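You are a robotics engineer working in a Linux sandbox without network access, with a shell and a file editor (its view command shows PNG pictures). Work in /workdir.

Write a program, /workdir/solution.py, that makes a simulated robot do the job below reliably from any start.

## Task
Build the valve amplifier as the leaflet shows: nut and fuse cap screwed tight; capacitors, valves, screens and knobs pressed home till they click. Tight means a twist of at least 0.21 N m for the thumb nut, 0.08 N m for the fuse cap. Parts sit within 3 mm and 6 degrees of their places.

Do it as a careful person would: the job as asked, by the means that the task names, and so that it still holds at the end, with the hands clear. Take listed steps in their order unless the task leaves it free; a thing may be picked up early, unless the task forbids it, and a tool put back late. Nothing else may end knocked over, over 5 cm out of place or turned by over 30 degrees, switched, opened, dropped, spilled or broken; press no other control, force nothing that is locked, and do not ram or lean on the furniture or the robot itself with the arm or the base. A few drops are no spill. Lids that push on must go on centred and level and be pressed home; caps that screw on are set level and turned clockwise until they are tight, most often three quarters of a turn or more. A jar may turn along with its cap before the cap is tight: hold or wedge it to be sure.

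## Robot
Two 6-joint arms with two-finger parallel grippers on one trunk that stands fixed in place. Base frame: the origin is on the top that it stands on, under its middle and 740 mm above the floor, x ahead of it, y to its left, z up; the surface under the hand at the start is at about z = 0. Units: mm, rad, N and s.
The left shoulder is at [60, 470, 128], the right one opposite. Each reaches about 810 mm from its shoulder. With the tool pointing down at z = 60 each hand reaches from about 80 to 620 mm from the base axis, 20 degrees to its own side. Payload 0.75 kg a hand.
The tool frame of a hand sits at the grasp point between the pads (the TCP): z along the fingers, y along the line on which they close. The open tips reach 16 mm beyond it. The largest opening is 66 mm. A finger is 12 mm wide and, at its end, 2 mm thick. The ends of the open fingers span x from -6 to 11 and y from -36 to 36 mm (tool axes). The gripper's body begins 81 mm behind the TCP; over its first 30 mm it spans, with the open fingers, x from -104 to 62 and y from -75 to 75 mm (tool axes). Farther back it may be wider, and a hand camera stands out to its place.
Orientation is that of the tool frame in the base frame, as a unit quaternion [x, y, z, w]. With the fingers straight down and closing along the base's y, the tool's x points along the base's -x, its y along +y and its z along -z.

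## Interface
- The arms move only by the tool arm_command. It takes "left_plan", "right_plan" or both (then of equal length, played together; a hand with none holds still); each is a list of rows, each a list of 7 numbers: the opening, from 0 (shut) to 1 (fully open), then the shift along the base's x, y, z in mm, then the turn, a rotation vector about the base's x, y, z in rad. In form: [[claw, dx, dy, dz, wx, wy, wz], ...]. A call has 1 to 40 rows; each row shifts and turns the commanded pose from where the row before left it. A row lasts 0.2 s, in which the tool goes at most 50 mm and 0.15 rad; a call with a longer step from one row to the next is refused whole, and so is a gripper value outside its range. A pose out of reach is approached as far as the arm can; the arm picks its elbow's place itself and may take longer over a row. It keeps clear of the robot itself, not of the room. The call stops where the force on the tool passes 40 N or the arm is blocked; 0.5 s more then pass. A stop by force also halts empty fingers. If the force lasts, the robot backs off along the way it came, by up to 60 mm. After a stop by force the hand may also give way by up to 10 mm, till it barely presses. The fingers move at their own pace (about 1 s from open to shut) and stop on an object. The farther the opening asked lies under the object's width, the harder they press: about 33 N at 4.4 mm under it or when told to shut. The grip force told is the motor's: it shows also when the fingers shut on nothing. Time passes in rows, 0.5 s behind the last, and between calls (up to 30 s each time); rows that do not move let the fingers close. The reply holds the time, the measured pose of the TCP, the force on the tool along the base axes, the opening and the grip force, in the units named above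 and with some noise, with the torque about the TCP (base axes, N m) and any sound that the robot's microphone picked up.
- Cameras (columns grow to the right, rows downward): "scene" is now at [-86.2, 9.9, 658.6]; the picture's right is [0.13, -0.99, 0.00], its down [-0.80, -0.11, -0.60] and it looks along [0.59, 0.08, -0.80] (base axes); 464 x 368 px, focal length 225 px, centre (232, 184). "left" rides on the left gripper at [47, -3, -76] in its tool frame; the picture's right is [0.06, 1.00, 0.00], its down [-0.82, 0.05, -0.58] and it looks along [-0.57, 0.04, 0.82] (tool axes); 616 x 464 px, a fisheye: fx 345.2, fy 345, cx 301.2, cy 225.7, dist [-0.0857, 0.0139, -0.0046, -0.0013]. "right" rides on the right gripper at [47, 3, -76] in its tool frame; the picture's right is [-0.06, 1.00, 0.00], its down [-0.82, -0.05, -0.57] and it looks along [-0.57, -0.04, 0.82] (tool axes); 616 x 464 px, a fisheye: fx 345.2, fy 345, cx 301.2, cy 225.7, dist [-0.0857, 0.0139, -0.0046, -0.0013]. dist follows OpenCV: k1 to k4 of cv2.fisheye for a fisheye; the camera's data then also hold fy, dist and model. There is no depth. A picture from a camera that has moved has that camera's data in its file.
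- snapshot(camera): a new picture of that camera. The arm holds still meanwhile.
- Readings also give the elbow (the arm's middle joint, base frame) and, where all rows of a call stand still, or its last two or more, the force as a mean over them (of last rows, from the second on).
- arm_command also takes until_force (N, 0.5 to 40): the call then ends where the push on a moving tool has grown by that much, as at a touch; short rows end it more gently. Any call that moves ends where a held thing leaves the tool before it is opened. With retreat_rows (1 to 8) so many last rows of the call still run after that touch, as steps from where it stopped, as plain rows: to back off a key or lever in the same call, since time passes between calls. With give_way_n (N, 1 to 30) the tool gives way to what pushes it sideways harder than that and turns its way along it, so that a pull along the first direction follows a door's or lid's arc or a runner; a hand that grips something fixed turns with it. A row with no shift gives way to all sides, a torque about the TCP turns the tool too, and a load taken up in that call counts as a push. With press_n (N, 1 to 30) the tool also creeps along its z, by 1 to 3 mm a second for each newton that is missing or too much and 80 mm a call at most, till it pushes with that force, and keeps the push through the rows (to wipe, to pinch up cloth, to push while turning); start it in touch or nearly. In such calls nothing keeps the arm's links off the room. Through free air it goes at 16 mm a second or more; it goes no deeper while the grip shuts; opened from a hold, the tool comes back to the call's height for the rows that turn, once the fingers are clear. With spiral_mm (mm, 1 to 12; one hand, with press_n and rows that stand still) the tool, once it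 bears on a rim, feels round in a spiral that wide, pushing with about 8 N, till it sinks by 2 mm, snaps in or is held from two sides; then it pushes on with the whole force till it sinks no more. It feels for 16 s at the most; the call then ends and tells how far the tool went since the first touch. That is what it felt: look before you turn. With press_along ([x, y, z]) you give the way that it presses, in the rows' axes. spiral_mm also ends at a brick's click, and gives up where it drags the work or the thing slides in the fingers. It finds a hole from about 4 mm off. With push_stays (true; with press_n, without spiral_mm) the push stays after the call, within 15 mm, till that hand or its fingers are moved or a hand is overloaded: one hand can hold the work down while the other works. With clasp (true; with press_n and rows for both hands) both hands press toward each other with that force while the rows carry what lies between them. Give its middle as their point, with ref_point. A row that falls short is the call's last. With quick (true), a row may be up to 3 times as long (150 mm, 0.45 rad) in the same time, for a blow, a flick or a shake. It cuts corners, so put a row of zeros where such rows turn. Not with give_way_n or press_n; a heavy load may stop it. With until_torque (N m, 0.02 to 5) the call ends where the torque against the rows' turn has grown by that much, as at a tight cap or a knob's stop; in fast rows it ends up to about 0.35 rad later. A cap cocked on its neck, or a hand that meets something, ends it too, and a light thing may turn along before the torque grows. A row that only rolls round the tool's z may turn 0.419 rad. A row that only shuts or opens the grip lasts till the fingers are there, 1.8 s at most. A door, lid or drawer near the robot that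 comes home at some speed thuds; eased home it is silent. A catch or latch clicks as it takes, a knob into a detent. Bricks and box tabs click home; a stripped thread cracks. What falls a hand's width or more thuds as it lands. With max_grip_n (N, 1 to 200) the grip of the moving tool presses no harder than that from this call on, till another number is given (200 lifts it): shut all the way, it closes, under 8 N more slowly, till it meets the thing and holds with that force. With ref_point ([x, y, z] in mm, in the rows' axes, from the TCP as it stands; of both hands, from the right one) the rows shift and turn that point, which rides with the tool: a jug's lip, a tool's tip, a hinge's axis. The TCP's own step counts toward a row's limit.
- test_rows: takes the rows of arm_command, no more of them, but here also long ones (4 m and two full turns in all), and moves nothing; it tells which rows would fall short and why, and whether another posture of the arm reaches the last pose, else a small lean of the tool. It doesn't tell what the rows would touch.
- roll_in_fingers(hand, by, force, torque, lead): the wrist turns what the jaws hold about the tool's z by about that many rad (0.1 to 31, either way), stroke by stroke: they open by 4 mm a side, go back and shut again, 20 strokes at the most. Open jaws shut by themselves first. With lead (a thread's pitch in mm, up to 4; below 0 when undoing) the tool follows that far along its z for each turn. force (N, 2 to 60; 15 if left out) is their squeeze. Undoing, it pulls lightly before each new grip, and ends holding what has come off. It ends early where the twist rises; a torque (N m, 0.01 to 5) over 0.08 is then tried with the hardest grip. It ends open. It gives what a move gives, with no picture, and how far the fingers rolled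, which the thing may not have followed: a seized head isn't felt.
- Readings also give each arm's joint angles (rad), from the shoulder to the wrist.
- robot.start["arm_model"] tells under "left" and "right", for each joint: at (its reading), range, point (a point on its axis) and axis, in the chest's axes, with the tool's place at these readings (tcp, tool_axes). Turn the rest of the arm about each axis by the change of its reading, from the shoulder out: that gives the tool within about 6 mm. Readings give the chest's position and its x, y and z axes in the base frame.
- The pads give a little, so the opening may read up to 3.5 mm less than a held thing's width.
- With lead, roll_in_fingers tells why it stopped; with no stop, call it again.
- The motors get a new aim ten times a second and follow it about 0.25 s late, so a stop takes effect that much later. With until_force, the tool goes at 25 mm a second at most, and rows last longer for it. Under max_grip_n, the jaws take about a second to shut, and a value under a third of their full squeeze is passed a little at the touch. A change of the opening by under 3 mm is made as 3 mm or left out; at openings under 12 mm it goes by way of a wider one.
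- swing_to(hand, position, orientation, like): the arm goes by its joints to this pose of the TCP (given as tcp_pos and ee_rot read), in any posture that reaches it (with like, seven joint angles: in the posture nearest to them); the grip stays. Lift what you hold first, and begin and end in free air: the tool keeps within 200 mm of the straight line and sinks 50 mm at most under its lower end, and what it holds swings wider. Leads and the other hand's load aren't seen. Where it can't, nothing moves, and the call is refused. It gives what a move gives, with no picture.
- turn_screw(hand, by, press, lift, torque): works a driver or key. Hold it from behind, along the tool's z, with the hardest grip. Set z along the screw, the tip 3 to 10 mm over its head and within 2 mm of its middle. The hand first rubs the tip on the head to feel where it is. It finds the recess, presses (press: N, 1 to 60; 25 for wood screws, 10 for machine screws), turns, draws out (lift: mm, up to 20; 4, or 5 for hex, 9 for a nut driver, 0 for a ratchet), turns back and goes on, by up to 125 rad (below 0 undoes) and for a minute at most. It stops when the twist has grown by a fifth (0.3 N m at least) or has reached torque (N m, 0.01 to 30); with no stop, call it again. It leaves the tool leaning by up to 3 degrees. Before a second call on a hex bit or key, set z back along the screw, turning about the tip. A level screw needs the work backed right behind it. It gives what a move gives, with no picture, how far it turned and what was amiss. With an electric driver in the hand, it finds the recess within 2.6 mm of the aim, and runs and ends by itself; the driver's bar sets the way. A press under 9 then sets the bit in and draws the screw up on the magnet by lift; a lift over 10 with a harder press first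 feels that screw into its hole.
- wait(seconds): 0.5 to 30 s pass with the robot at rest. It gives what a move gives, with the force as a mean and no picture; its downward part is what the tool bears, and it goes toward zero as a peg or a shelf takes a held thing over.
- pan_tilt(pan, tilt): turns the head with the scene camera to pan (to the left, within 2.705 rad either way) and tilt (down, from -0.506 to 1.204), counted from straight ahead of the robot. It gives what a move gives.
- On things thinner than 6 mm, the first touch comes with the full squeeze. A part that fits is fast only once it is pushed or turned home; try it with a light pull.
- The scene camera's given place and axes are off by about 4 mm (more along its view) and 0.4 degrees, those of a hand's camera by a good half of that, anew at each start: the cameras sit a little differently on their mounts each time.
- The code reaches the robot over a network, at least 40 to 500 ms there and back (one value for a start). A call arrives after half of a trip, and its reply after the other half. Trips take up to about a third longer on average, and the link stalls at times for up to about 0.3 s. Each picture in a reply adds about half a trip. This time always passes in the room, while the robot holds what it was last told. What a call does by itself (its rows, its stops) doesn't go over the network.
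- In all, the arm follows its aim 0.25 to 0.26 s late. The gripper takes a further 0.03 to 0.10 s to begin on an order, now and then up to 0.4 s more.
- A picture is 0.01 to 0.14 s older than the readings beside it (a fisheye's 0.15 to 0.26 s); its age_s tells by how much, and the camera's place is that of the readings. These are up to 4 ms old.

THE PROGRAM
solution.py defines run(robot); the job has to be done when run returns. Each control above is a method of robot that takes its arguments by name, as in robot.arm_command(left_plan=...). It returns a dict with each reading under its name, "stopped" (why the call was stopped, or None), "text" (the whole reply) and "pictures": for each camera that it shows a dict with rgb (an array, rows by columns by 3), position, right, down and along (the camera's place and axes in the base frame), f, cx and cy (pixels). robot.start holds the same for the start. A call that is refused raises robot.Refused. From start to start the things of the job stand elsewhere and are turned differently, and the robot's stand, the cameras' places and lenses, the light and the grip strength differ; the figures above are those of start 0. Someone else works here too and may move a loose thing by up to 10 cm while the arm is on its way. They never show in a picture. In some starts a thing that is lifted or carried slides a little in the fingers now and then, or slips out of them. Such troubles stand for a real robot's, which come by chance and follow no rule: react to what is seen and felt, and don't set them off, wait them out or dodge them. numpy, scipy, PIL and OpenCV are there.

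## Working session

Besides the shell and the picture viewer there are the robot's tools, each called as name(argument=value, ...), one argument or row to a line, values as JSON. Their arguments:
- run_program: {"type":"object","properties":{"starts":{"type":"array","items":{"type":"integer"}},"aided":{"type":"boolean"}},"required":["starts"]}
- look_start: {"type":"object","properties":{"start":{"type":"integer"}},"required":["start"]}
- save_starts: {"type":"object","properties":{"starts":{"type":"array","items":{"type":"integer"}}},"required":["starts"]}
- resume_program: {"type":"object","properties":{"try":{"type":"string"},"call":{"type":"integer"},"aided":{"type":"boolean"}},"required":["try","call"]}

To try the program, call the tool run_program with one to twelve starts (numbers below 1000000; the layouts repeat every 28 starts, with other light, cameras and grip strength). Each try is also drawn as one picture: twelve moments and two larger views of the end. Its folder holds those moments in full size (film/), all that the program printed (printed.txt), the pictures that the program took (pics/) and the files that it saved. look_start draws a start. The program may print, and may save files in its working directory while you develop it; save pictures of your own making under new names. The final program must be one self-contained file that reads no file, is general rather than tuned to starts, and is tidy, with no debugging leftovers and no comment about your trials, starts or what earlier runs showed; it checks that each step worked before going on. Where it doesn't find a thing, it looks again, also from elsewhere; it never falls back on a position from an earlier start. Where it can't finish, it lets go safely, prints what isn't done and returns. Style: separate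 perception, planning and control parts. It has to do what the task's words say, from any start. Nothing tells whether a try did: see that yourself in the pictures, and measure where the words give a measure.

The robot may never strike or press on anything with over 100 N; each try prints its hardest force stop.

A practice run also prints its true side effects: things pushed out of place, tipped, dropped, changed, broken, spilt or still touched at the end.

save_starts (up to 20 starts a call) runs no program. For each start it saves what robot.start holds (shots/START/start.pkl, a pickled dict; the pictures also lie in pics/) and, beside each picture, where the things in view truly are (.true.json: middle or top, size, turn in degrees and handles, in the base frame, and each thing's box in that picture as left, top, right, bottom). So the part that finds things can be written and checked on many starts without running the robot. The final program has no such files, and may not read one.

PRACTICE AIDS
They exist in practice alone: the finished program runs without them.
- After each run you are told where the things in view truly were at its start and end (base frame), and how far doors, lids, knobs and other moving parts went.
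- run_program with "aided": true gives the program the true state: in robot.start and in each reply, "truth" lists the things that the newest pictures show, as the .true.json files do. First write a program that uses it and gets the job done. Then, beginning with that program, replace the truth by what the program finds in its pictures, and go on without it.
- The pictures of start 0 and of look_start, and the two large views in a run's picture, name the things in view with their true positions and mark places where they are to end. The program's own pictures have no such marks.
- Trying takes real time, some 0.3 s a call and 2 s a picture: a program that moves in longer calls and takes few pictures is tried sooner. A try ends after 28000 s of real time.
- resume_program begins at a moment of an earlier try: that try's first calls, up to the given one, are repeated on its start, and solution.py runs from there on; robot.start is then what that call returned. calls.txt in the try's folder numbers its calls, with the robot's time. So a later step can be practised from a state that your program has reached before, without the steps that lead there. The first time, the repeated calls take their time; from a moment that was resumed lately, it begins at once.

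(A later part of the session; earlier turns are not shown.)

```bash
cd /workdir/runs; for s in 101; do echo "#### $s"; cat 015_start$s/notes.txt | cut -c1-190; done | head -420
```

```text
#### 101
[51 99s] stock 19
[51 99s] ===== transformer
[51 99s] plan left 0 0.03 [214.9 460.9  15. ] [0. 0. 1.] -> None
[53 122s] look ring transformer standing fit 0.90 view 1.00 way 0.00 0.00 moved [-1.1  1.   0. ] turn 0.00
[57 129s]    settled 3 [-1.  -0.4 -3.2] [-0.1 -0.1 -0.5]
[59 133s] at None [-0.2 -0.9 -0.2] [0.6 0.8 4.5]
[60 134s] in hand [ 3.1 -0.8 21.7] [ -0.1   0.2 -57.3]
[60 134s] gap 56.90 of 58
[61 136s] gap 56.90 of 58
[63 142s] gap 56.90 of 58
[64 142s] track 0.98 shift [ 0.1 -0.2 -0.4]
[66 145s]    settled 2 [-0.  -0.3 -0.7] [-0.1  0.1 -0.1]
[67 147s] peck 0 [-0.3  0.1 96.7] -> [-0.1 -0.6 -7. ] [-0.   0.1] [ 1.  -0.5 -0.5] 56.90
[68 151s] down [ 0.  -0.6  0.6] [0.2 0.2] [ 3.  -2.  10.5] 56.90
[72 156s] ===== clamp disc
[72 156s] plan left 0 0.03 [305.  301.5   5.5] [0. 0. 1.] -> None
[74 159s] look clamp disc standing fit 0.96 view 1.00 way 0.00 0.00 moved [0.3 0.6 0. ] turn 0.00
[75 162s]    settled 1 [ 0.8 -1.5 -0.2] [-0.  -0.3  0.3]
[77 165s] at None [ 1.  -0.3  1. ] [ 1.3 -1.   3.1]
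[78 167s] in hand [ 2.1  1.1 19.7] [ -0.1   0.2 -57.3]
[78 167s] gap 20.70 of 21.60
[79 168s] gap 20.70 of 21.60
[81 172s] gap 20.70 of 21.60
[82 172s] track 1.00 shift [ 0.2  0.3 -0.2]
[83 174s]    settled 1 [-0.3  0.3 -0.4] [ 0.2  0.3 -0. ]
[84 177s] peck 0 [ 0.3  0.4 96.4] -> [ 0.5 -0.6 -7.9] [-0.1  0.2] [ 0.4 -0.6  3.3] 20.70
[85 179s] down [0.9 0.3 0.3] [-0.1 -0.2] [-2.3  0.6  7.7] 20.70
[89 183s] ===== thumb nut
[89 183s] plan right 0 16.55 [ 102.3 -319.8    7. ] [0. 0. 1.] -> (([220., -60.,   7.]), 'standing')
[92 190s] look thumb nut standing fit 0.77 view 1.00 way 0.00 0.00 moved [3.7 4.6 0. ] turn 0.00
[94 194s]    settled 2 [0.1 0.5 3.1] [ 0.1 -0.1 -0.1]
[96 198s] at None [0.9 0.7 0.4] [0.9 1.3 3.6]
[97 200s] in hand [-1.4 -0.9 18.5] [  0.1   0.2 -57.3]
[97 200s] gap 26.10 of 28
[98 201s] gap 26.10 of 28
[99 204s] gap 26.10 of 28
[100 205s]    settled 1 [-0.7  0.3  0.2] [-0.1 -0.  -0.3]
[102 208s]     stopped in row 8 (right hand): the force on the tool changed by as much as was asked; the commanded pose now lies on the row's line, as far along as t
[102 208s] touch True z off 0.15 [-1.5 -2.4 -0.9]
[102 208s] gap 26.10 of 28
[104 211s] plan left 0 0.02 [223.2 -56.4   7. ] [0. 0. 1.] -> None
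[107 219s] look thumb nut standing fit 0.72 view 1.00 way 1.00 0.00 moved [ 0.5 -2.6  0. ] turn 0.00
[111 226s]    settled 3 [ 1.   1.  -2.6] [-0.2 -0.2  0.2]
[113 230s] at None [-0.1 -0.3 -1.3] [ 1.3 -2.6  3.3]
[114 232s] in hand [-1.  -0.3 18.6] [  0.1  -0.  -57.3]
[114 232s] gap 26.90 of 28
[115 233s] gap 26.90 of 28
[117 238s] gap 26.90 of 28
[118 238s] track 0.99 shift [ 0.6  0.  -0.3]
[123 246s]    settled 4 [0.9 0.1 1.3] [-0.5 -0.1  0.3]
[124 248s] peck 0 [-0.  -1.  94.7] -> [ 1.   0.8 -5.2] [-0.  -0.3] [ 2.1 -2.3  7. ] 26.90
[125 250s] variant low 0.06
[125 250s] roll range 2.72 -2.68 twist 0.05
[126 252s] rolled 2.44 twist 0.04 [-0.9  1.4  2.8] [ 0.2 -1.7 86.2] 26.90
[126 252s] gap 26.90 of 28
[131 262s]    settled 3 [ 0.4 -0.8 -2.8] [-0.1 -0.1 -0.1]
[133 264s] regrip 26.90 0.03 [ 0.5 -0.4 22.6]
[133 264s] gap 26.90 of 28
[134 269s] rolled 7.57 twist 0.06 [-5.   3.7 -3.4] [-0.7 -1.6 85.6] 26.90
[134 269s] gap 26.90 of 28
[138 278s]    settled 3 [-0.3  0.6 -1.3] [-0.2 -0.2 -0.2]
[140 280s] regrip 26.10 -0.02 [-1.6 -1.  21. ]
[140 280s] gap 26.10 of 28
[141 287s] rolled 12.69 twist 0.04 [-5.   2.7 -4.7] [-1.1 -1.  85.2] 26.10
[141 287s] gap 26.10 of 28
[145 296s]    settled 3 [-0.1 -0.8  1.5] [-0.3 -0.2 -0.1]
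[147 298s] regrip 26.10 0.03 [ 0.3 -1.  19. ]
[147 298s] gap 26.10 of 28
[148 304s] rolled 17.84 twist 0.05 [-2.6  2.5 -4.3] [-2.  -1.8 84.5] 26.10
[148 304s] gap 26.10 of 28
[153 314s]    settled 3 [-1.6 -0.8  1.8] [-0.2  0.3 -0. ]
[155 316s] regrip 26.10 -0.03 [-1.6 -1.7 17.8]
[155 316s] gap 26.10 of 28
[156 323s] rolled 22.98 twist 0.05 [ 1.4 -0.7 -1. ] [-3.3 -0.6 83.7] 25.70
[156 323s] gap 25.70 of 28
[159 330s]    settled 2 [ 0.2 -0.4  0.9] [-0.2 -0.5 -0.1]
[161 332s] regrip 26.50 0.02 [ 0.  -2.6 18.5]
[161 332s] gap 26.50 of 28
[162 339s] rolled 28.13 twist 0.06 [-5.   2.9  0.8] [-3.9 -0.6 82. ] 26.10
[162 339s] gap 26.10 of 28
[166 348s]    settled 3 [-0.1 -0.8 -0.8] [-0.  -0.2 -0.2]
[168 350s] regrip 26.10 -0.03 [-0.9 -2.  20.6]
[168 350s] gap 26.10 of 28
[169 356s] rolled 33.27 twist 0.04 [-8.7  6.8 -3.9] [-3.1 -0.6 81.7] 26.10
[169 356s] gap 26.10 of 28
[170 360s]    settled 0 [-0.4 -0.7 -1.6] [-0.1 -0.1  0. ]
[172 362s] regrip 26.50 0.04 [-0.5 -1.5 21.3]
[172 362s] gap 26.50 of 28
[173 368s]     stopped in row 18 (left hand): the torque grew by the amount asked; the commanded pose is now the measured one
[173 368s] rolled 37.91 twist -0.10 [-0.2  2.2 -0.2] [-3.  -2.1 81. ] 26.10
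[173 368s] gap 26.10 of 28
[174 370s]     stopped in row 4 (left hand): the torque grew by the amount asked; the commanded pose is now the measured one
[174 370s] slow 0.10 by 0.014 twist -0.10 [1. 0. 0.] [-2.9 -2.1 80.9] 26.10
[175 373s]     stopped in row 8 (left hand): the torque grew by the amount asked; the commanded pose is now the measured one
[175 373s] slow 0.15 by 0.084 twist -0.17 [ 3.6 -2.6  1.7] [-2.9 -1.9 80.9] 26.10
[176 375s]     stopped in row 6 (left hand): the torque grew by the amount asked; the commanded pose is now the measured one
[176 375s] slow 0.20 by 0.061 twist -0.09 [ 3.4 -3.4  2.1] [-2.9 -1.9 81. ] 26.10
[177 379s]     stopped in row 9 (left hand): the torque grew by the amount asked; the commanded pose is now the measured one
[177 379s] slow 0.25 by 0.103 twist -0.13 [-0.2 -0.1  0. ] [-2.7 -1.7 81. ] 26.10
[178 382s]     stopped in row 6 (left hand): the torque grew by the amount asked; the commanded pose is now the measured one
[178 382s] slow 0.30 by 0.054 twist 0.00 [ 4.6 -2.7  1.8] [-2.7 -1.6 81. ] 26.10
[179 387s] slow 0.40 by 0.192 twist 0.40 [ 3.9 -2.6 -0.7] [-2.4 -0.1 80.7] 26.50
[179 387s] TIGHT 0.30 38.42
[183 391s] ===== fuse
[183 391s] plan right 0 0.03 [ 324.5 -167.8   18. ] [0. 0. 1.] -> None
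[186 400s] look fuse stand standing fit 0.73 view 1.00 way 0.00 0.00 moved [-0.1  1.5  0. ] turn 0.00
[188 404s]    settled 2 [ 0.6  0.9 -2.7] [ 0.4 -0.2 -0.2]
[190 408s] at None [-0.7  0.6  0.4] [1.3 0.9 2.5]
[191 409s] in hand [ 1.2  1.7 33.4] [  0.5  -0.2 -57.3]
[191 409s] gap 5.10 of 6.30
[193 413s] gap 5.10 of 6.30
[195 417s] gap 5.10 of 6.30
[196 417s] track 0.99 shift [-2.2  2.   0.3]
[198 420s]    settled 2 [-0.3 -0.2 -1. ] [ 0.1 -0.1 -0.2]
[199 423s] peck 0 [-0.1  0.2 63. ] -> [-0.   0.6 -2.3] [ 0.  -0.4] [10.   9.2  5.9] 5.10
[205 432s]    settled 4 [ 0.1 -0.   4.4] [ 0.2 -0.2  0. ]
[206 434s] peck 1 [ 0.1 -0.2 57.6] -> [ 0.7  0.1 -7.6] [-0.1  0.3] [11.3 11.1  2.5] 5.10
[207 436s] down [0.3 0.2 1.7] [-0.  -0.2] [10.8 10.4  4.6] 5.10
[211 441s] ===== fuse cap
[211 441s] plan left 0 17.08 [281.2 432.8  13.5] [0. 0. 1.] -> (([220. , -60. ,  13.5]), 'standing')
[214 447s] look fuse cap standing fit 0.70 view 1.00 way 0.00 0.00 moved [0.4 0.8 0. ] turn 0.00
[217 453s]    settled 3 [ 0.2 -0.5  0.5] [-0.2 -0.  -0.1]
[219 457s] at None [0.2 0.9 1.3] [0.6 0.  3.5]
[220 458s] in hand [-0.4  1.1 23.6] [  0.4  -0.1 -57.3]
[220 458s] gap 21.40 of 22
[221 460s] gap 21.40 of 22
[222 464s] gap 21.40 of 22
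[224 467s]    settled 2 [-0.2  1.4  0.2] [ 0.4 -0.1 -0.3]
[226 468s]     stopped in row 4 (left hand): the force on the tool changed by as much as was asked; the commanded pose now lies on the row's line, as far along as th
[226 468s] touch True z off 12.37 [-1.6  3.9 -1. ]
[226 468s] gap 21.40 of 22
[228 472s] plan right 0 0.01 [220.6 -63.6  13.5] [0. 0. 1.] -> None
[231 479s] look fuse cap standing fit 0.49 view 1.00 way 1.00 0.00 moved [ 2.2 -0.   0. ] turn 0.00
[232 482s]    settled 1 [-1.3 -0.7 -1.7] [-0.4 -0.1  0.1]
[234 486s] at None [1.2 1.5 1.5] [-2.2 -4.7  1.9]
[235 487s] at None [-0.2  0.1  0.9] [-3.2 -6.2 -0.8]
[236 489s] in hand [ 0.2  0.9 24.4] [  0.1   0.1 -57.3]
[236 489s] gap 21.40 of 22
[237 490s] gap 21.40 of 22
[239 495s] gap 21.40 of 22
[240 495s] track 1.00 shift [ 0.3 -0.2  0.3]
[241 496s]    settled 1 [-0.2 -0.5 -2.1] [-0.2 -0.2  0.1]
[242 498s] over [ 1.9  0.2 67.5] [14.5 12.9  0.8]
[247 506s]    settled 4 [-0.7  0.2  3. ] [0.1 0.  0. ]
[248 508s] peck 0 [ 0.3  0.8 59. ] -> [ 0.6 -0.4 -3.3] [-0.2 -0.1] [10.1  9.8  5.4] 21.40
[249 510s] variant cap grip 16
[249 510s] variant low 0.10
[249 510s] roll range -2.69 2.71 twist -0.00
[250 513s] rolled 2.46 twist 0.04 [-6.6 -7.5 -0.9] [ 0.   0.3 53.7] 21.40
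[250 513s] gap 21.40 of 22
[255 524s]    settled 3 [-0.2 -1.  -5.9] [-0.4  0.   0.1]
[257 526s] regrip 21.80 0.03 [-1.2  0.1 33.8]
[257 526s] gap 21.80 of 22
[258 530s] rolled 7.59 twist 0.02 [-5.2 -5.1  0.1] [ 0.4  0.2 53.2] 21.80
[258 530s] gap 21.80 of 22
[261 538s]    settled 2 [ 0.1 -0.9  0.3] [ 0.1 -0.1 -0.3]
[263 540s] regrip 22.20 0.04 [ 0.1 -0.2 25.5]
[263 540s] gap 22.20 of 22
[264 545s] rolled 12.72 twist 0.02 [ -9.4 -10.2  -0.6] [-0.2 -0.  52.6] 21.80
[264 545s] gap 21.80 of 22
[267 553s]    settled 2 [-0.5 -0.4 -1. ] [-0.2 -0.4 -0.1]
[269 555s] regrip 21.80 0.02 [-2.3 -0.1 25.7]
[269 555s] gap 21.80 of 22
[270 561s] rolled 17.86 twist 0.06 [-10.4  -9.8   0.2] [ 1.7 -0.3 49.4] 21.40
[270 561s] gap 21.40 of 22
[275 572s]    settled 3 [0.6 0.7 4.7] [ 0.2 -0.2 -0.1]
[277 574s] regrip 21.80 0.05 [ 0.8 -0.3 20.6]
[277 574s] gap 21.80 of 22
[278 576s]     stopped in row 7 (right hand): the torque grew by the amount asked; the commanded pose is now the measured one
[278 576s] rolled 19.30 twist 0.01 [-5.7 -5.8  0.1] [-0.6 -0.5 52. ] 21.80
[278 576s] gap 21.80 of 22
[279 580s]     stopped in row 12 (right hand): the torque grew by the amount asked; the commanded pose is now the measured one
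[279 580s] slow 0.10 by 0.180 twist -0.07 [0.2 0.4 0.4] [-0.7 -0.4 52. ] 21.80
[280 583s]     stopped in row 10 (right hand): the torque grew by the amount asked; the commanded pose is now the measured one
[280 583s] slow 0.15 by 0.115 twist -0.02 [-0.4 -0.2 -0.2] [-0.5 -0.3 51.9] 21.80
[281 584s]     stopped in row 4 (right hand): the torque grew by the amount asked; the commanded pose is now the measured one
[281 584s] slow 0.20 by 0.021 twist -0.12 [-0.6  0.2  0. ] [-0.5 -0.2 51.9] 21.80
[282 588s] slow 0.25 by 0.217 twist 0.12 [4.3 2.9 1.3] [-0.9  0.1 51.9] 22.20
[282 588s] TIGHT 0.20 19.84
[286 593s] ===== C1
[286 593s] plan right 36 23.45 [ 178.7 -163.    15. ] [-0.2 -1.   0. ] -> (([220., -60.,  23.]), 'standing')
[288 597s] look capacitor lying fit 0.19 view 0.91 way 0.33 0.33 moved [ -4.7 -14.    0. ] turn 29.05
[290 601s] look capacitor lying fit 0.11 view 1.00 way 0.33 0.33 moved [-1.3  5.7  0. ] turn 1.40
[290 601s] TROUBLE the capacitor is not where it was
[294 606s] search capacitor 150 [(([ 180.2, -158.9,   15. ]), 'lying', np.float64(0.58))]
[294 606s] plan right -55 18.57 [ 180.2 -158.9   15. ] [0.1 1.  0. ] -> (([140., -60.,  23.]), 'standing')
[296 612s] look capacitor lying fit 0.86 view 1.00 way 0.76 0.76 moved [-1.1 -1.2  0. ] turn 0.13
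[298 616s]    settled 2 [-0.4 -0.9 -0.8] [-0.4  0.1  0.2]
[300 620s] at None [0.6 1.2 1.2] [-2.  -3.6  2.6]
[301 622s] in hand [26.  -0.4 23.6] [-46.7   0.  -33.1]
[301 622s] gap 28.50 of 30
[302 623s] gap 28.50 of 30
[303 628s] gap 28.50 of 30
[304 630s]    settled 1 [ 0.5  0.7 -0.2] [ 0.  -0.  -0.4]
[306 632s]     stopped in row 9 (right hand): the force on the tool changed by as much as was asked; the commanded pose now lies on the row's line, as far along as t
[306 632s] touch True z off 0.57 [-1.1 -2.   2.2]
[306 632s] gap 28.50 of 30
[308 635s] plan left 0 1.31 [139.8 -58.6  23. ] [0. 0. 1.] -> None
[311 645s] look capacitor standing fit 0.83 view 1.00 way 1.00 0.00 moved [ 0.6 -2.3  0. ] turn 0.00
[313 649s]    settled 2 [-1.3  0.9  0.5] [ 0.1 -0.1 -0.3]
[315 653s] at None [ 0.2  0.1 -0.2] [-0.7  2.6  1.6]
[316 655s] in hand [ 3.7  0.4 35.9] [ -0.1   0.3 -57.3]
[316 655s] gap 28.50 of 30
[317 656s] gap 28.50 of 30
[319 664s] gap 28.50 of 30
[320 664s] track 0.80 shift [ 1.6 -0.6  0.3]
[325 673s]    settled 4 [0.6 0.2 1.3] [-0.  -0.3  0.2]
[326 675s] peck 0 [ 0.2 -0.8 51.7] -> [-0.4 -0.8 -7.6] [0.1 0.2] [ 7.1 -8.   2.5] 28.50
[327 676s] down [-0.4 -0.2  0.8] [0.1 0.1] [ 9.5 -9.6  7.2] 28.50
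[328 678s] push 8 [-0.4 -0.   0.6] [ 0.1 -0.4] [-5.   6.7 11.1] 28.50
[329 681s]     heard: snap
[329 681s] push 14 [-0.8 -0.4 -0.7] [ 0.1 -0.1] [ 2.3 -2.4 19.1] 28.50
[330 683s] push 20 [-1.2 -0.6 -2.6] [ 0.1 -0.1] [ 12.  -13.7  26. ] 28.50
[331 684s] push 26 [-1.8 -0.8 -4.2] [0.2 0.1] [ 4.2 -3.9 25.6] 28.50
[332 686s] push 32 [ -4.1  -1.6 -10.6] [0.9 0.6] [ 1.3 -1.6 26.6] 28.50
[337 693s] ===== C2
[337 693s] plan right 105 40.86 [ 415.  -368.1   15. ] [-0.8 -0.6  0. ] -> (([ 460., -260.,   15.]), 'lying')
[340 700s] look capacitor lying fit 0.91 view 1.00 way 0.00 0.00 moved [0.2 0.9 0. ] turn 0.30
[342 704s] look capacitor lying fit 0.84 view 1.00 way 0.00 0.99 moved [-0.4 -1.4  0. ] turn 0.22
[342 704s] plan right 105 40.86 [ 414.7 -368.5   15. ] [-0.8 -0.6  0. ] -> (([ 460., -260.,   15.]), 'lying')
[344 708s] look capacitor lying fit 0.96 view 1.00 way 0.99 0.99 moved [0.4 1.5 0. ] turn 0.70
[345 710s]    settled 1 [ 1.3 -0.1 -0.3] [-0.   0.1  0.2]
[347 714s] at None [ 0.5  0.1 -0.4] [1.9 1.1 2.9]
[348 716s] in hand [-24.9  -1.   -0.2] [55.2  0.2 15.4]
[348 716s] gap 28.50 of 30
[349 718s] gap 28.50 of 30
[350 720s] gap 28.50 of 30
[351 722s]    settled 1 [-0.4 -0.2 -0.5] [-0.2 -0.1  0.1]
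[353 725s]     stopped in row 9 (right hand): the force on the tool changed by as much as was asked; the commanded pose now lies on the row's line, as far along as t
[353 725s] touch True z off 0.58 [1.9 1.7 2.8]
[353 725s] gap 28.50 of 30
[355 728s] plan right 43 24.39 [ 464.3 -256.7   15. ] [-0. -1.  0.] -> (([ 460., -260.,   23.]), 'standing')
[357 732s] look capacitor lying fit 0.63 view 1.00 way 1.00 2.00 moved [0.2 1.  0. ] turn 0.74
[359 736s]    settled 2 [0.4 1.3 1. ] [-0.  -0.3  0.2]
[361 740s] at None [ 0.5 -0.5 -0.1] [ 3.  -0.2  2.1]
[362 742s] in hand [-17.1  -0.9  29.2] [ 39.1  -0.1 -41.9]
[362 742s] gap 28.50 of 30
[363 743s] gap 28.50 of 30
[364 748s] gap 28.50 of 30
[365 750s]    settled 1 [0.2 0.2 0.3] [-0.2 -0.2  0.1]
[367 753s]     stopped in row 8 (right hand): the force on the tool changed by as much as was asked; the commanded pose now lies on the row's line, as far along as t
[367 753s] touch True z off 0.98 [2.5 1.8 0.3]
[367 753s] gap 28.50 of 30
[369 756s] plan right -20 7.30 [ 460.2 -259.5   23. ] [0. 0. 1.] -> None
[371 760s] look capacitor standing fit 0.89 view 1.00 way 1.00 0.00 moved [2.5 0.5 0. ] turn 0.00
[372 763s]    settled 1 [-0.2  0.5 -0.9] [0.1 0.3 0.5]
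[374 767s] at None [ 0.4 -0.3  0. ] [1.9 0.5 3. ]
[375 769s] in hand [12.7 -0.  36.3] [-19.5  -0.4 -53.9]
[375 769s] gap 28.50 of 30
[376 771s] gap 28.50 of 30
[378 775s] gap 28.50 of 30
[379 775s] track 0.88 shift [-2.1 -0.3  0.9]
[384 783s]    settled 4 [ 1.6 -1.3 -0.1] [ 0.1  0.1 -0.2]
[385 785s] peck 0 [-1.2 -1.6 53.1] -> [-0.8  2.5 -2.4] [ 0.6 -0.5] [3.9 4.9 2.4] 28.50
[391 795s]    settled 4 [-2.2  1.  -0.7] [-0.3 -0.  -0. ]
[392 797s] peck 1 [ 0.8  2.1 53.7] -> [-2.4  0.8 -1.7] [ 0.6 -0.4] [1.7 1.7 2.5] 28.50
[396 803s]    settled 3 [ 0.1 -0.6 -1.5] [-0.2  0.1  0.1]
[397 806s] peck 2 [-1.2  0.8 54.5] -> [-1.   0.5 -3.3] [ 0.4 -0.2] [1.3 1.2 4.4] 28.50
[398 807s] down [-1.9  0.8  1.6] [ 0.6 -0.5] [1.  2.2 2.8] 28.50
[399 810s] push 8 [ 0.2 -0.8  0.1] [0.1 0.1] [4.2 5.2 8.6] 28.50
[400 812s] push 14 [ 1.3 -1.2 -0.4] [-0.2  0.2] [ 7.   8.1 15.1] 28.50
[401 814s] push 20 [ 3.7 -2.5 -1.5] [-0.8  0.5] [ 8.3 10.5 19.8] 28.50
[402 816s] push 26 [ 7.6 -5.3 -7.5] [-1.8  1.2] [10.4 11.2 21.6] 28.50
[403 818s]     stopped in row 6 (right hand): the force on the tool passed its limit at 42 N (the readings are from after the stop); the commanded pose is now the me
[403 818s] push 32 [ 20.3 -12.7 -13.3] [-4.5  3.1] [-1.9 -1.3  1.1] 0.00
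[408 824s] ===== V2
[408 824s] plan left 43 17.02 [152.3 134.   10. ] [-0.9  0.3  0. ] -> (([220., 220.,  23.]), 'standing')
[411 832s] look green valve lying fit 0.60 view 1.00 way 14.30 22.97 moved [ 0.6 -1.4  0. ] turn 0.74
[413 836s]    settled 2 [ 0.4 -1.3  2.1] [-0.4 -0.2  0.3]
[415 840s] at None [-0.3 -0.5  0.6] [-0.5 -0.9  2.8]
[416 842s] in hand [-16.6  -1.1  32.5] [ 39.1   0.1 -41.9]
[416 842s] gap 17.90 of 20
[417 843s] gap 17.90 of 20
[418 848s] gap 17.90 of 20
[419 850s]    settled 1 [ 0.4 -0.4  0.2] [-0.3  0.  -0.4]
[421 852s]     stopped in row 8 (left hand): the force on the tool changed by as much as was asked; the commanded pose now lies on the row's line, as far along as th
[421 852s] touch True z off -1.25 [ 0.5 -0.3 -1. ]
[421 852s] gap 17.90 of 20
[423 855s] plan left 0 0.03 [219.6 220.1  23. ] [0. 0. 1.] -> None
[425 858s] look green valve standing fit 0.32 view 1.00 way 1.00 0.00 moved [0.5 0.1 0. ] turn 0.00
[426 861s]    settled 1 [-0.2 -0.3 -0.4] [ 0.1 -0.2 -0.3]
[428 865s] at None [0.9 0.4 0.9] [-1.4  0.9  1.4]
[429 867s] in hand [ 2.6  1.  34. ] [  0.3  -0.3 -57.3]
[429 867s] gap 17.90 of 20
[430 868s] gap 17.90 of 20
[432 872s] gap 17.90 of 20
[433 872s] track 0.00 shift [0. 0. 0.]
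[433 872s] track 0.89 shift [ 5.2  5.8 -0.3]
[438 881s]    settled 4 [-0.8 -0.3 -1.2] [-0.1  0.3  0.1]
[439 883s] peck 0 [-0.3  1.  54.2] -> [ 0.7  0.5 -6.9] [-0.1 -0.1] [ 1.5 -1.9  4.1] 17.90
[440 885s] down [1.3 0.9 1.7] [-0.3 -0.2] [ 2.6 -2.8 11.7] 17.90
[441 886s] push 8 [1.2 0.9 1.7] [-0.5 -0.2] [ 2.7 -3.  15.7] 17.90
[442 888s] push 14 [0.2 0.  1.3] [-0.2 -0. ] [ 1.4 -1.2 19.9] 17.90
[443 890s]     heard: snap
[443 890s] push 20 [ 0.  -0.2  0.5] [-0.2  0. ] [ 5.7 -6.5 25.6] 17.90
[444 892s] push 26 [-0.1 -0.2  0.4] [-0.1  0. ] [ 6.9 -7.8 31.7] 17.90
[445 894s] push 32 [-0.6 -0.6 -3.2] [-0.  -0.1] [ 7.8 -7.6 30.8] 17.90
[450 901s] ===== V3
[450 901s] plan right -90 32.78 [ 271.8 -170.1   10. ] [0.5 0.9 0. ] -> (([ 220., -100.,   10.]), 'lying')
[453 908s] look green valve lying fit 0.78 view 1.00 way 15.90 21.74 moved [0.5 1.2 0. ] turn 1.59
[454 911s]    settled 1 [ 0.6  0.7 -1.1] [-0.1 -0.1  0.1]
[456 914s] at None [-0.1 -0.5  0.3] [0.4 2.  2.8]
[457 916s] in hand [32.7  3.2  8.3] [-57.3   0.4   0.3]
[457 916s] gap 17.90 of 20
[458 918s] gap 17.90 of 20
[459 920s] gap 17.90 of 20
[460 921s]    settled 1 [-0.3  1.  -0.7] [ 0.  -0.3  0.1]
[462 924s]     stopped in row 8 (right hand): the force on the tool changed by as much as was asked; the commanded pose now lies on the row's line, as far along as t
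[462 924s] touch True z off -0.31 [-1.3 -3.1 -0.7]
[462 924s] gap 17.90 of 20
[464 927s] plan right -55 16.92 [ 219.6 -101.1   10. ] [0. 1. 0.] -> (([220., -60.,  23.]), 'standing')
[466 930s] look green valve lying fit 0.78 view 1.00 way 1.00 7.24 moved [ 0.8 -2.2  0. ] turn 3.10
[467 932s]    settled 1 [-0.1  1.6  3.3] [ 0.5 -0.4 -0.1]
[469 936s] at None [ 0.4 -0.1 -0.8] [0.9 2.7 3.4]
[470 938s] in hand [26.1  0.3 27.7] [-47.1  -0.1 -32.6]
[470 938s] gap 17.90 of 20
[471 939s] gap 17.90 of 20
[472 944s] gap 17.90 of 20
[473 945s]    settled 1 [ 1.4 -1.1 -0.2] [ 0.3  0.  -0.4]
[475 948s]     stopped in row 8 (right hand): the force on the tool changed by as much as was asked; the commanded pose now lies on the row's line, as far along as t
[475 948s] touch True z off 1.35 [-1.3  1.3  0.1]
[475 948s] gap 17.90 of 20
[477 951s] plan left 0 0.01 [218.5 -57.6  23. ] [0. 0. 1.] -> None
[480 960s] look green valve standing fit 0.28 view 1.00 way 1.00 0.00 moved [ 0.1 -2.7  0. ] turn 0.00
[482 964s]    settled 2 [ 0.6 -0.   0.1] [-0.3 -0.4 -0. ]
[484 968s] at None [ 0.1 -0.7  0.7] [ 0.9 -2.3  2.7]
[485 970s] in hand [ 2.  -0.8 32.5] [  0.1   0.4 -57.3]
[485 970s] gap 17.90 of 20
[486 971s] gap 17.90 of 20
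[488 975s] gap 17.90 of 20
[489 975s] track 0.84 shift [-0.1 -0.2 -0.4]
[494 984s]    settled 4 [-1.4  0.8  2.2] [0.2 0.1 0.1]
[495 986s] peck 0 [ 1.   1.5 50.8] -> [ 0.3  0.5 -3.8] [-0.2 -0.2] [ 4.5 -3.3  2.8] 17.90
[496 987s] down [-0.   0.6  1.4] [-0.1 -0.2] [ 0.7 -0.4  5.8] 17.90
[497 989s] push 8 [-0.   0.6  1.2] [-0.2 -0.2] [ 7.3 -7.8 15.3] 17.90
[498 991s] push 14 [-0.4  0.3  1.1] [-0.1 -0.2] [ 1.8 -2.4 15.8] 17.90
[499 993s]     heard: snap
[499 993s] push 20 [-0.8  0.1  0.3] [-0.  -0.1] [ 8.8 -9.4 26.6] 17.90
[500 995s] push 26 [-0.8  0.2  0.1] [-0.  -0.1] [  9.3 -10.2  30.7] 17.90
[501 997s] push 32 [-1.1 -0.2 -1. ] [ 0.  -0.1] [ 8.6 -9.9 32.5] 17.90
[506 1004s] ===== V4
[506 1004s] plan left -61 18.24 [553.1 440.8  10. ] [ 0.1 -1.   0. ] -> (([540., 460.,  23.]), 'standing')
[508 1008s] look green valve lying fit 0.82 view 1.00 way 3.24 9.24 moved [2.2 0.5 0. ] turn 4.67
[510 1012s]    settled 2 [ 0.1  1.1 -0.3] [-0.1 -0.1  0.2]
[512 1016s] at None [ 0.2 -0.5  0.2] [ 2.2 -0.6  3.3]
[513 1017s] in hand [27.7  0.6 25.6] [-50.1  -0.4 -27.9]
[513 1017s] gap 17.90 of 20
[514 1019s] gap 17.90 of 20
[515 1024s] gap 17.90 of 20
[516 1026s]    settled 1 [ 0.6  0.1 -0.7] [ 0.2 -0.1 -0.3]
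[518 1028s]     stopped in row 8 (left hand): the force on the tool changed by as much as was asked; the commanded pose now lies on the row's line, as far along as th
[518 1028s] touch True z off 1.09 [ 3.  -1.6  0.7]
[518 1028s] gap 17.90 of 20
[520 1032s] plan left 0 0.03 [540. 460.  23.] [0. 0. 1.] -> None
[522 1036s] look green valve standing fit 0.48 view 1.00 way 1.00 0.00 moved [0.9 0.5 0. ] turn 0.00
[523 1038s]    settled 1 [ 0.6  0.8 -0.2] [-0.4 -0.1  0.1]
[525 1042s] at None [ 0.1 -0.4 -0.1] [-0.5  0.   2.9]
[526 1044s] in hand [ 2.9 -0.5 34.8] [ -0.   -0.2 -57.3]
[526 1044s] gap 17.90 of 20
[527 1046s] gap 17.90 of 20
[529 1051s] gap 17.90 of 20
[530 1051s] track 0.93 shift [ 0.1 -0.2 -0.8]
[535 1060s]    settled 4 [0.3 0.1 4. ] [-0.1 -0.1  0. ]
[536 1061s] peck 0 [-0.  -0.4 49. ] -> [ 0.5  1.  -4.2] [-0.2 -0.1] [  7.8 -11.6   1.2] 17.90
[537 1063s] down [0.6 1.1 1.7] [-0.4 -0.2] [ 2.4 -2.5  1.3] 17.90
[538 1065s] push 8 [0.5 1.  1.6] [-0.5 -0.3] [ 10.3 -12.6  14.7] 17.90
[539 1067s] push 14 [0.4 0.9 1.5] [-0.5 -0.3] [ 0.5 -1.7 17.3] 17.90
[540 1069s]     heard: snap
[540 1069s] push 20 [0.3 0.6 0.4] [-0.4 -0.3] [  8.5 -11.4  24.9] 17.90
[541 1071s] push 26 [0.4 0.6 0.3] [-0.5 -0.3] [ 11.3 -16.   33. ] 17.90
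[542 1072s]     stopped in row 2 (left hand): the force on the tool passed its limit at 40 N (the readings are from after the stop); the commanded pose is now the mea
[542 1072s] push 32 [0.5 0.8 0.2] [-0.5 -0.3] [ 3.8 -4.1  2.9] 17.90
[547 1078s] ===== screen V2
[547 1078s] plan left -61 16.54 [433.9 328.2  14.5] [ 0.7 -0.8 -0. ] -> (([420., 300.,  26.]), 'standing')
[549 1082s] look valve screen lying fit 0.88 view 1.00 way 0.00 0.00 moved [1.5 0.5 0. ] turn 1.01
[551 1086s] look valve screen lying fit 0.90 view 1.00 way 0.00 0.47 moved [-1.7 -0.1  0. ] turn 0.86
[551 1086s] plan left -61 16.54 [433.7 328.6  14.5] [ 0.7 -0.8  0. ] -> (([420., 300.,  26.]), 'standing')
[553 1091s] look valve screen lying fit 0.89 view 1.00 way 0.47 0.47 moved [1.5 0.3 0. ] turn 2.07
[554 1093s]    settled 1 [ 0.7 -1.5  2.5] [-0.2 -0.2  0.1]
[556 1097s] at None [ 0.3 -0.8  0.2] [ 2.8 -0.1  2.4]
[557 1099s] in hand [29.6 -0.4 23.3] [-50.1  -0.3 -27.8]
[557 1099s] gap 27.70 of 29
[558 1100s] gap 27.70 of 29
[559 1105s] gap 27.70 of 29
[560 1107s]    settled 1 [ 0.5 -0.7  0.1] [0.2 0.  0.2]
[562 1109s]     stopped in row 8 (left hand): the force on the tool changed by as much as was asked; the commanded pose now lies on the row's line, as far along as th
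[562 1109s] touch True z off 0.45 [ 3.8 -1.4  1.1]
[562 1109s] gap 27.70 of 29
[564 1112s] plan left 0 0.04 [420.2 300.7  26. ] [0. 0. 1.] -> None
[566 1117s] look valve screen standing fit 0.78 view 1.00 way 1.00 0.00 moved [0.5 0.8 0. ] turn 0.00
[567 1119s]    settled 1 [ 0.3 -0.  -0.3] [ 0.   0.3 -0.4]
[569 1124s] at None [-0.  -0.1 -0.1] [-0.1  0.   3. ]
[570 1125s] in hand [ 2.4  0.2 40.2] [  0.2  -0.1 -57.3]
[570 1125s] gap 27.70 of 29
[571 1127s] gap 27.70 of 29
[573 1131s] gap 27.70 of 29
[574 1131s] track 0.98 shift [ 1.2  0.6 -0.4]
[575 1133s]    settled 1 [ 0.1 -0.9  0.4] [-0.  -0.1 -0. ]
[576 1136s] over [-1.1  0.3 58.4] [ 1.4 -1.9  3.9]
[578 1139s]    settled 2 [ 0.4 -0.4  1.5] [-0.2 -0.   0.4]
[579 1141s] peck 0 [-0.5 -0.4 51.5] -> [ 0.7  0.  -5. ] [0.2 0.2] [-0.1 -0.4  3.2] 27.70
[580 1142s] down [ 0.7 -0.2  0.5] [0.2 0.2] [ 0.7 -1.5  9.6] 27.70
[581 1144s] push 8 [ 0.4 -0.3  0.2] [0.1 0.1] [ 2.7 -3.1 15.3] 27.70
[582 1146s] push 14 [ 0.6 -0.3 -0. ] [-0.3  0. ] [ 2.8 -3.1 21. ] 27.70
[583 1148s] push 20 [ 0.1 -0.8 -3.4] [0.2 0.2] [ 4.9 -6.9 19.5] 27.70
[584 1150s] push 26 [ -3.5  -3.4 -12.1] [1.1 1. ] [ 6.1 -6.7 19.2] 26.90
[585 1152s] push 32 [ -4.8  -4.7 -17.1] [1.5 1.4] [ 7.6 -8.8 20.6] 26.90
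[590 1158s] ===== screen V3
[590 1158s] plan left -90 32.29 [141.9  39.8  14.5] [-0.5 -0.8  0. ] -> (([140. , 100. ,  14.5]), 'lying')
[592 1164s] look valve screen lying fit 0.69 view 1.00 way 0.00 0.00 moved [ 0.3 -0.9  0. ] turn 0.69
[594 1167s] look valve screen lying fit 0.92 view 1.00 way 0.00 0.18 moved [ 0.  -0.6  0. ] turn 179.21
[594 1167s] plan left 43 17.61 [142.3  38.3  14.5] [ 0.5  0.9 -0. ] -> (([220., 100.,  26.]), 'standing')
[596 1171s] look valve screen lying fit 0.36 view 1.00 way 0.18 0.56 moved [ 3.  -1.4  0. ] turn 9.63
[597 1173s]    settled 1 [ 1.   0.2 -0.9] [-0.  -0.2 -0.3]
[599 1177s] at None [-0.6 -0.5 -0. ] [ 1.6 -1.7  3.2]
[600 1179s] in hand [-19.   -0.1  32.4] [ 39.1   0.3 -41.9]
[600 1179s] gap 26.90 of 29
[601 1180s] gap 26.90 of 29
[602 1184s] gap 26.90 of 29
```

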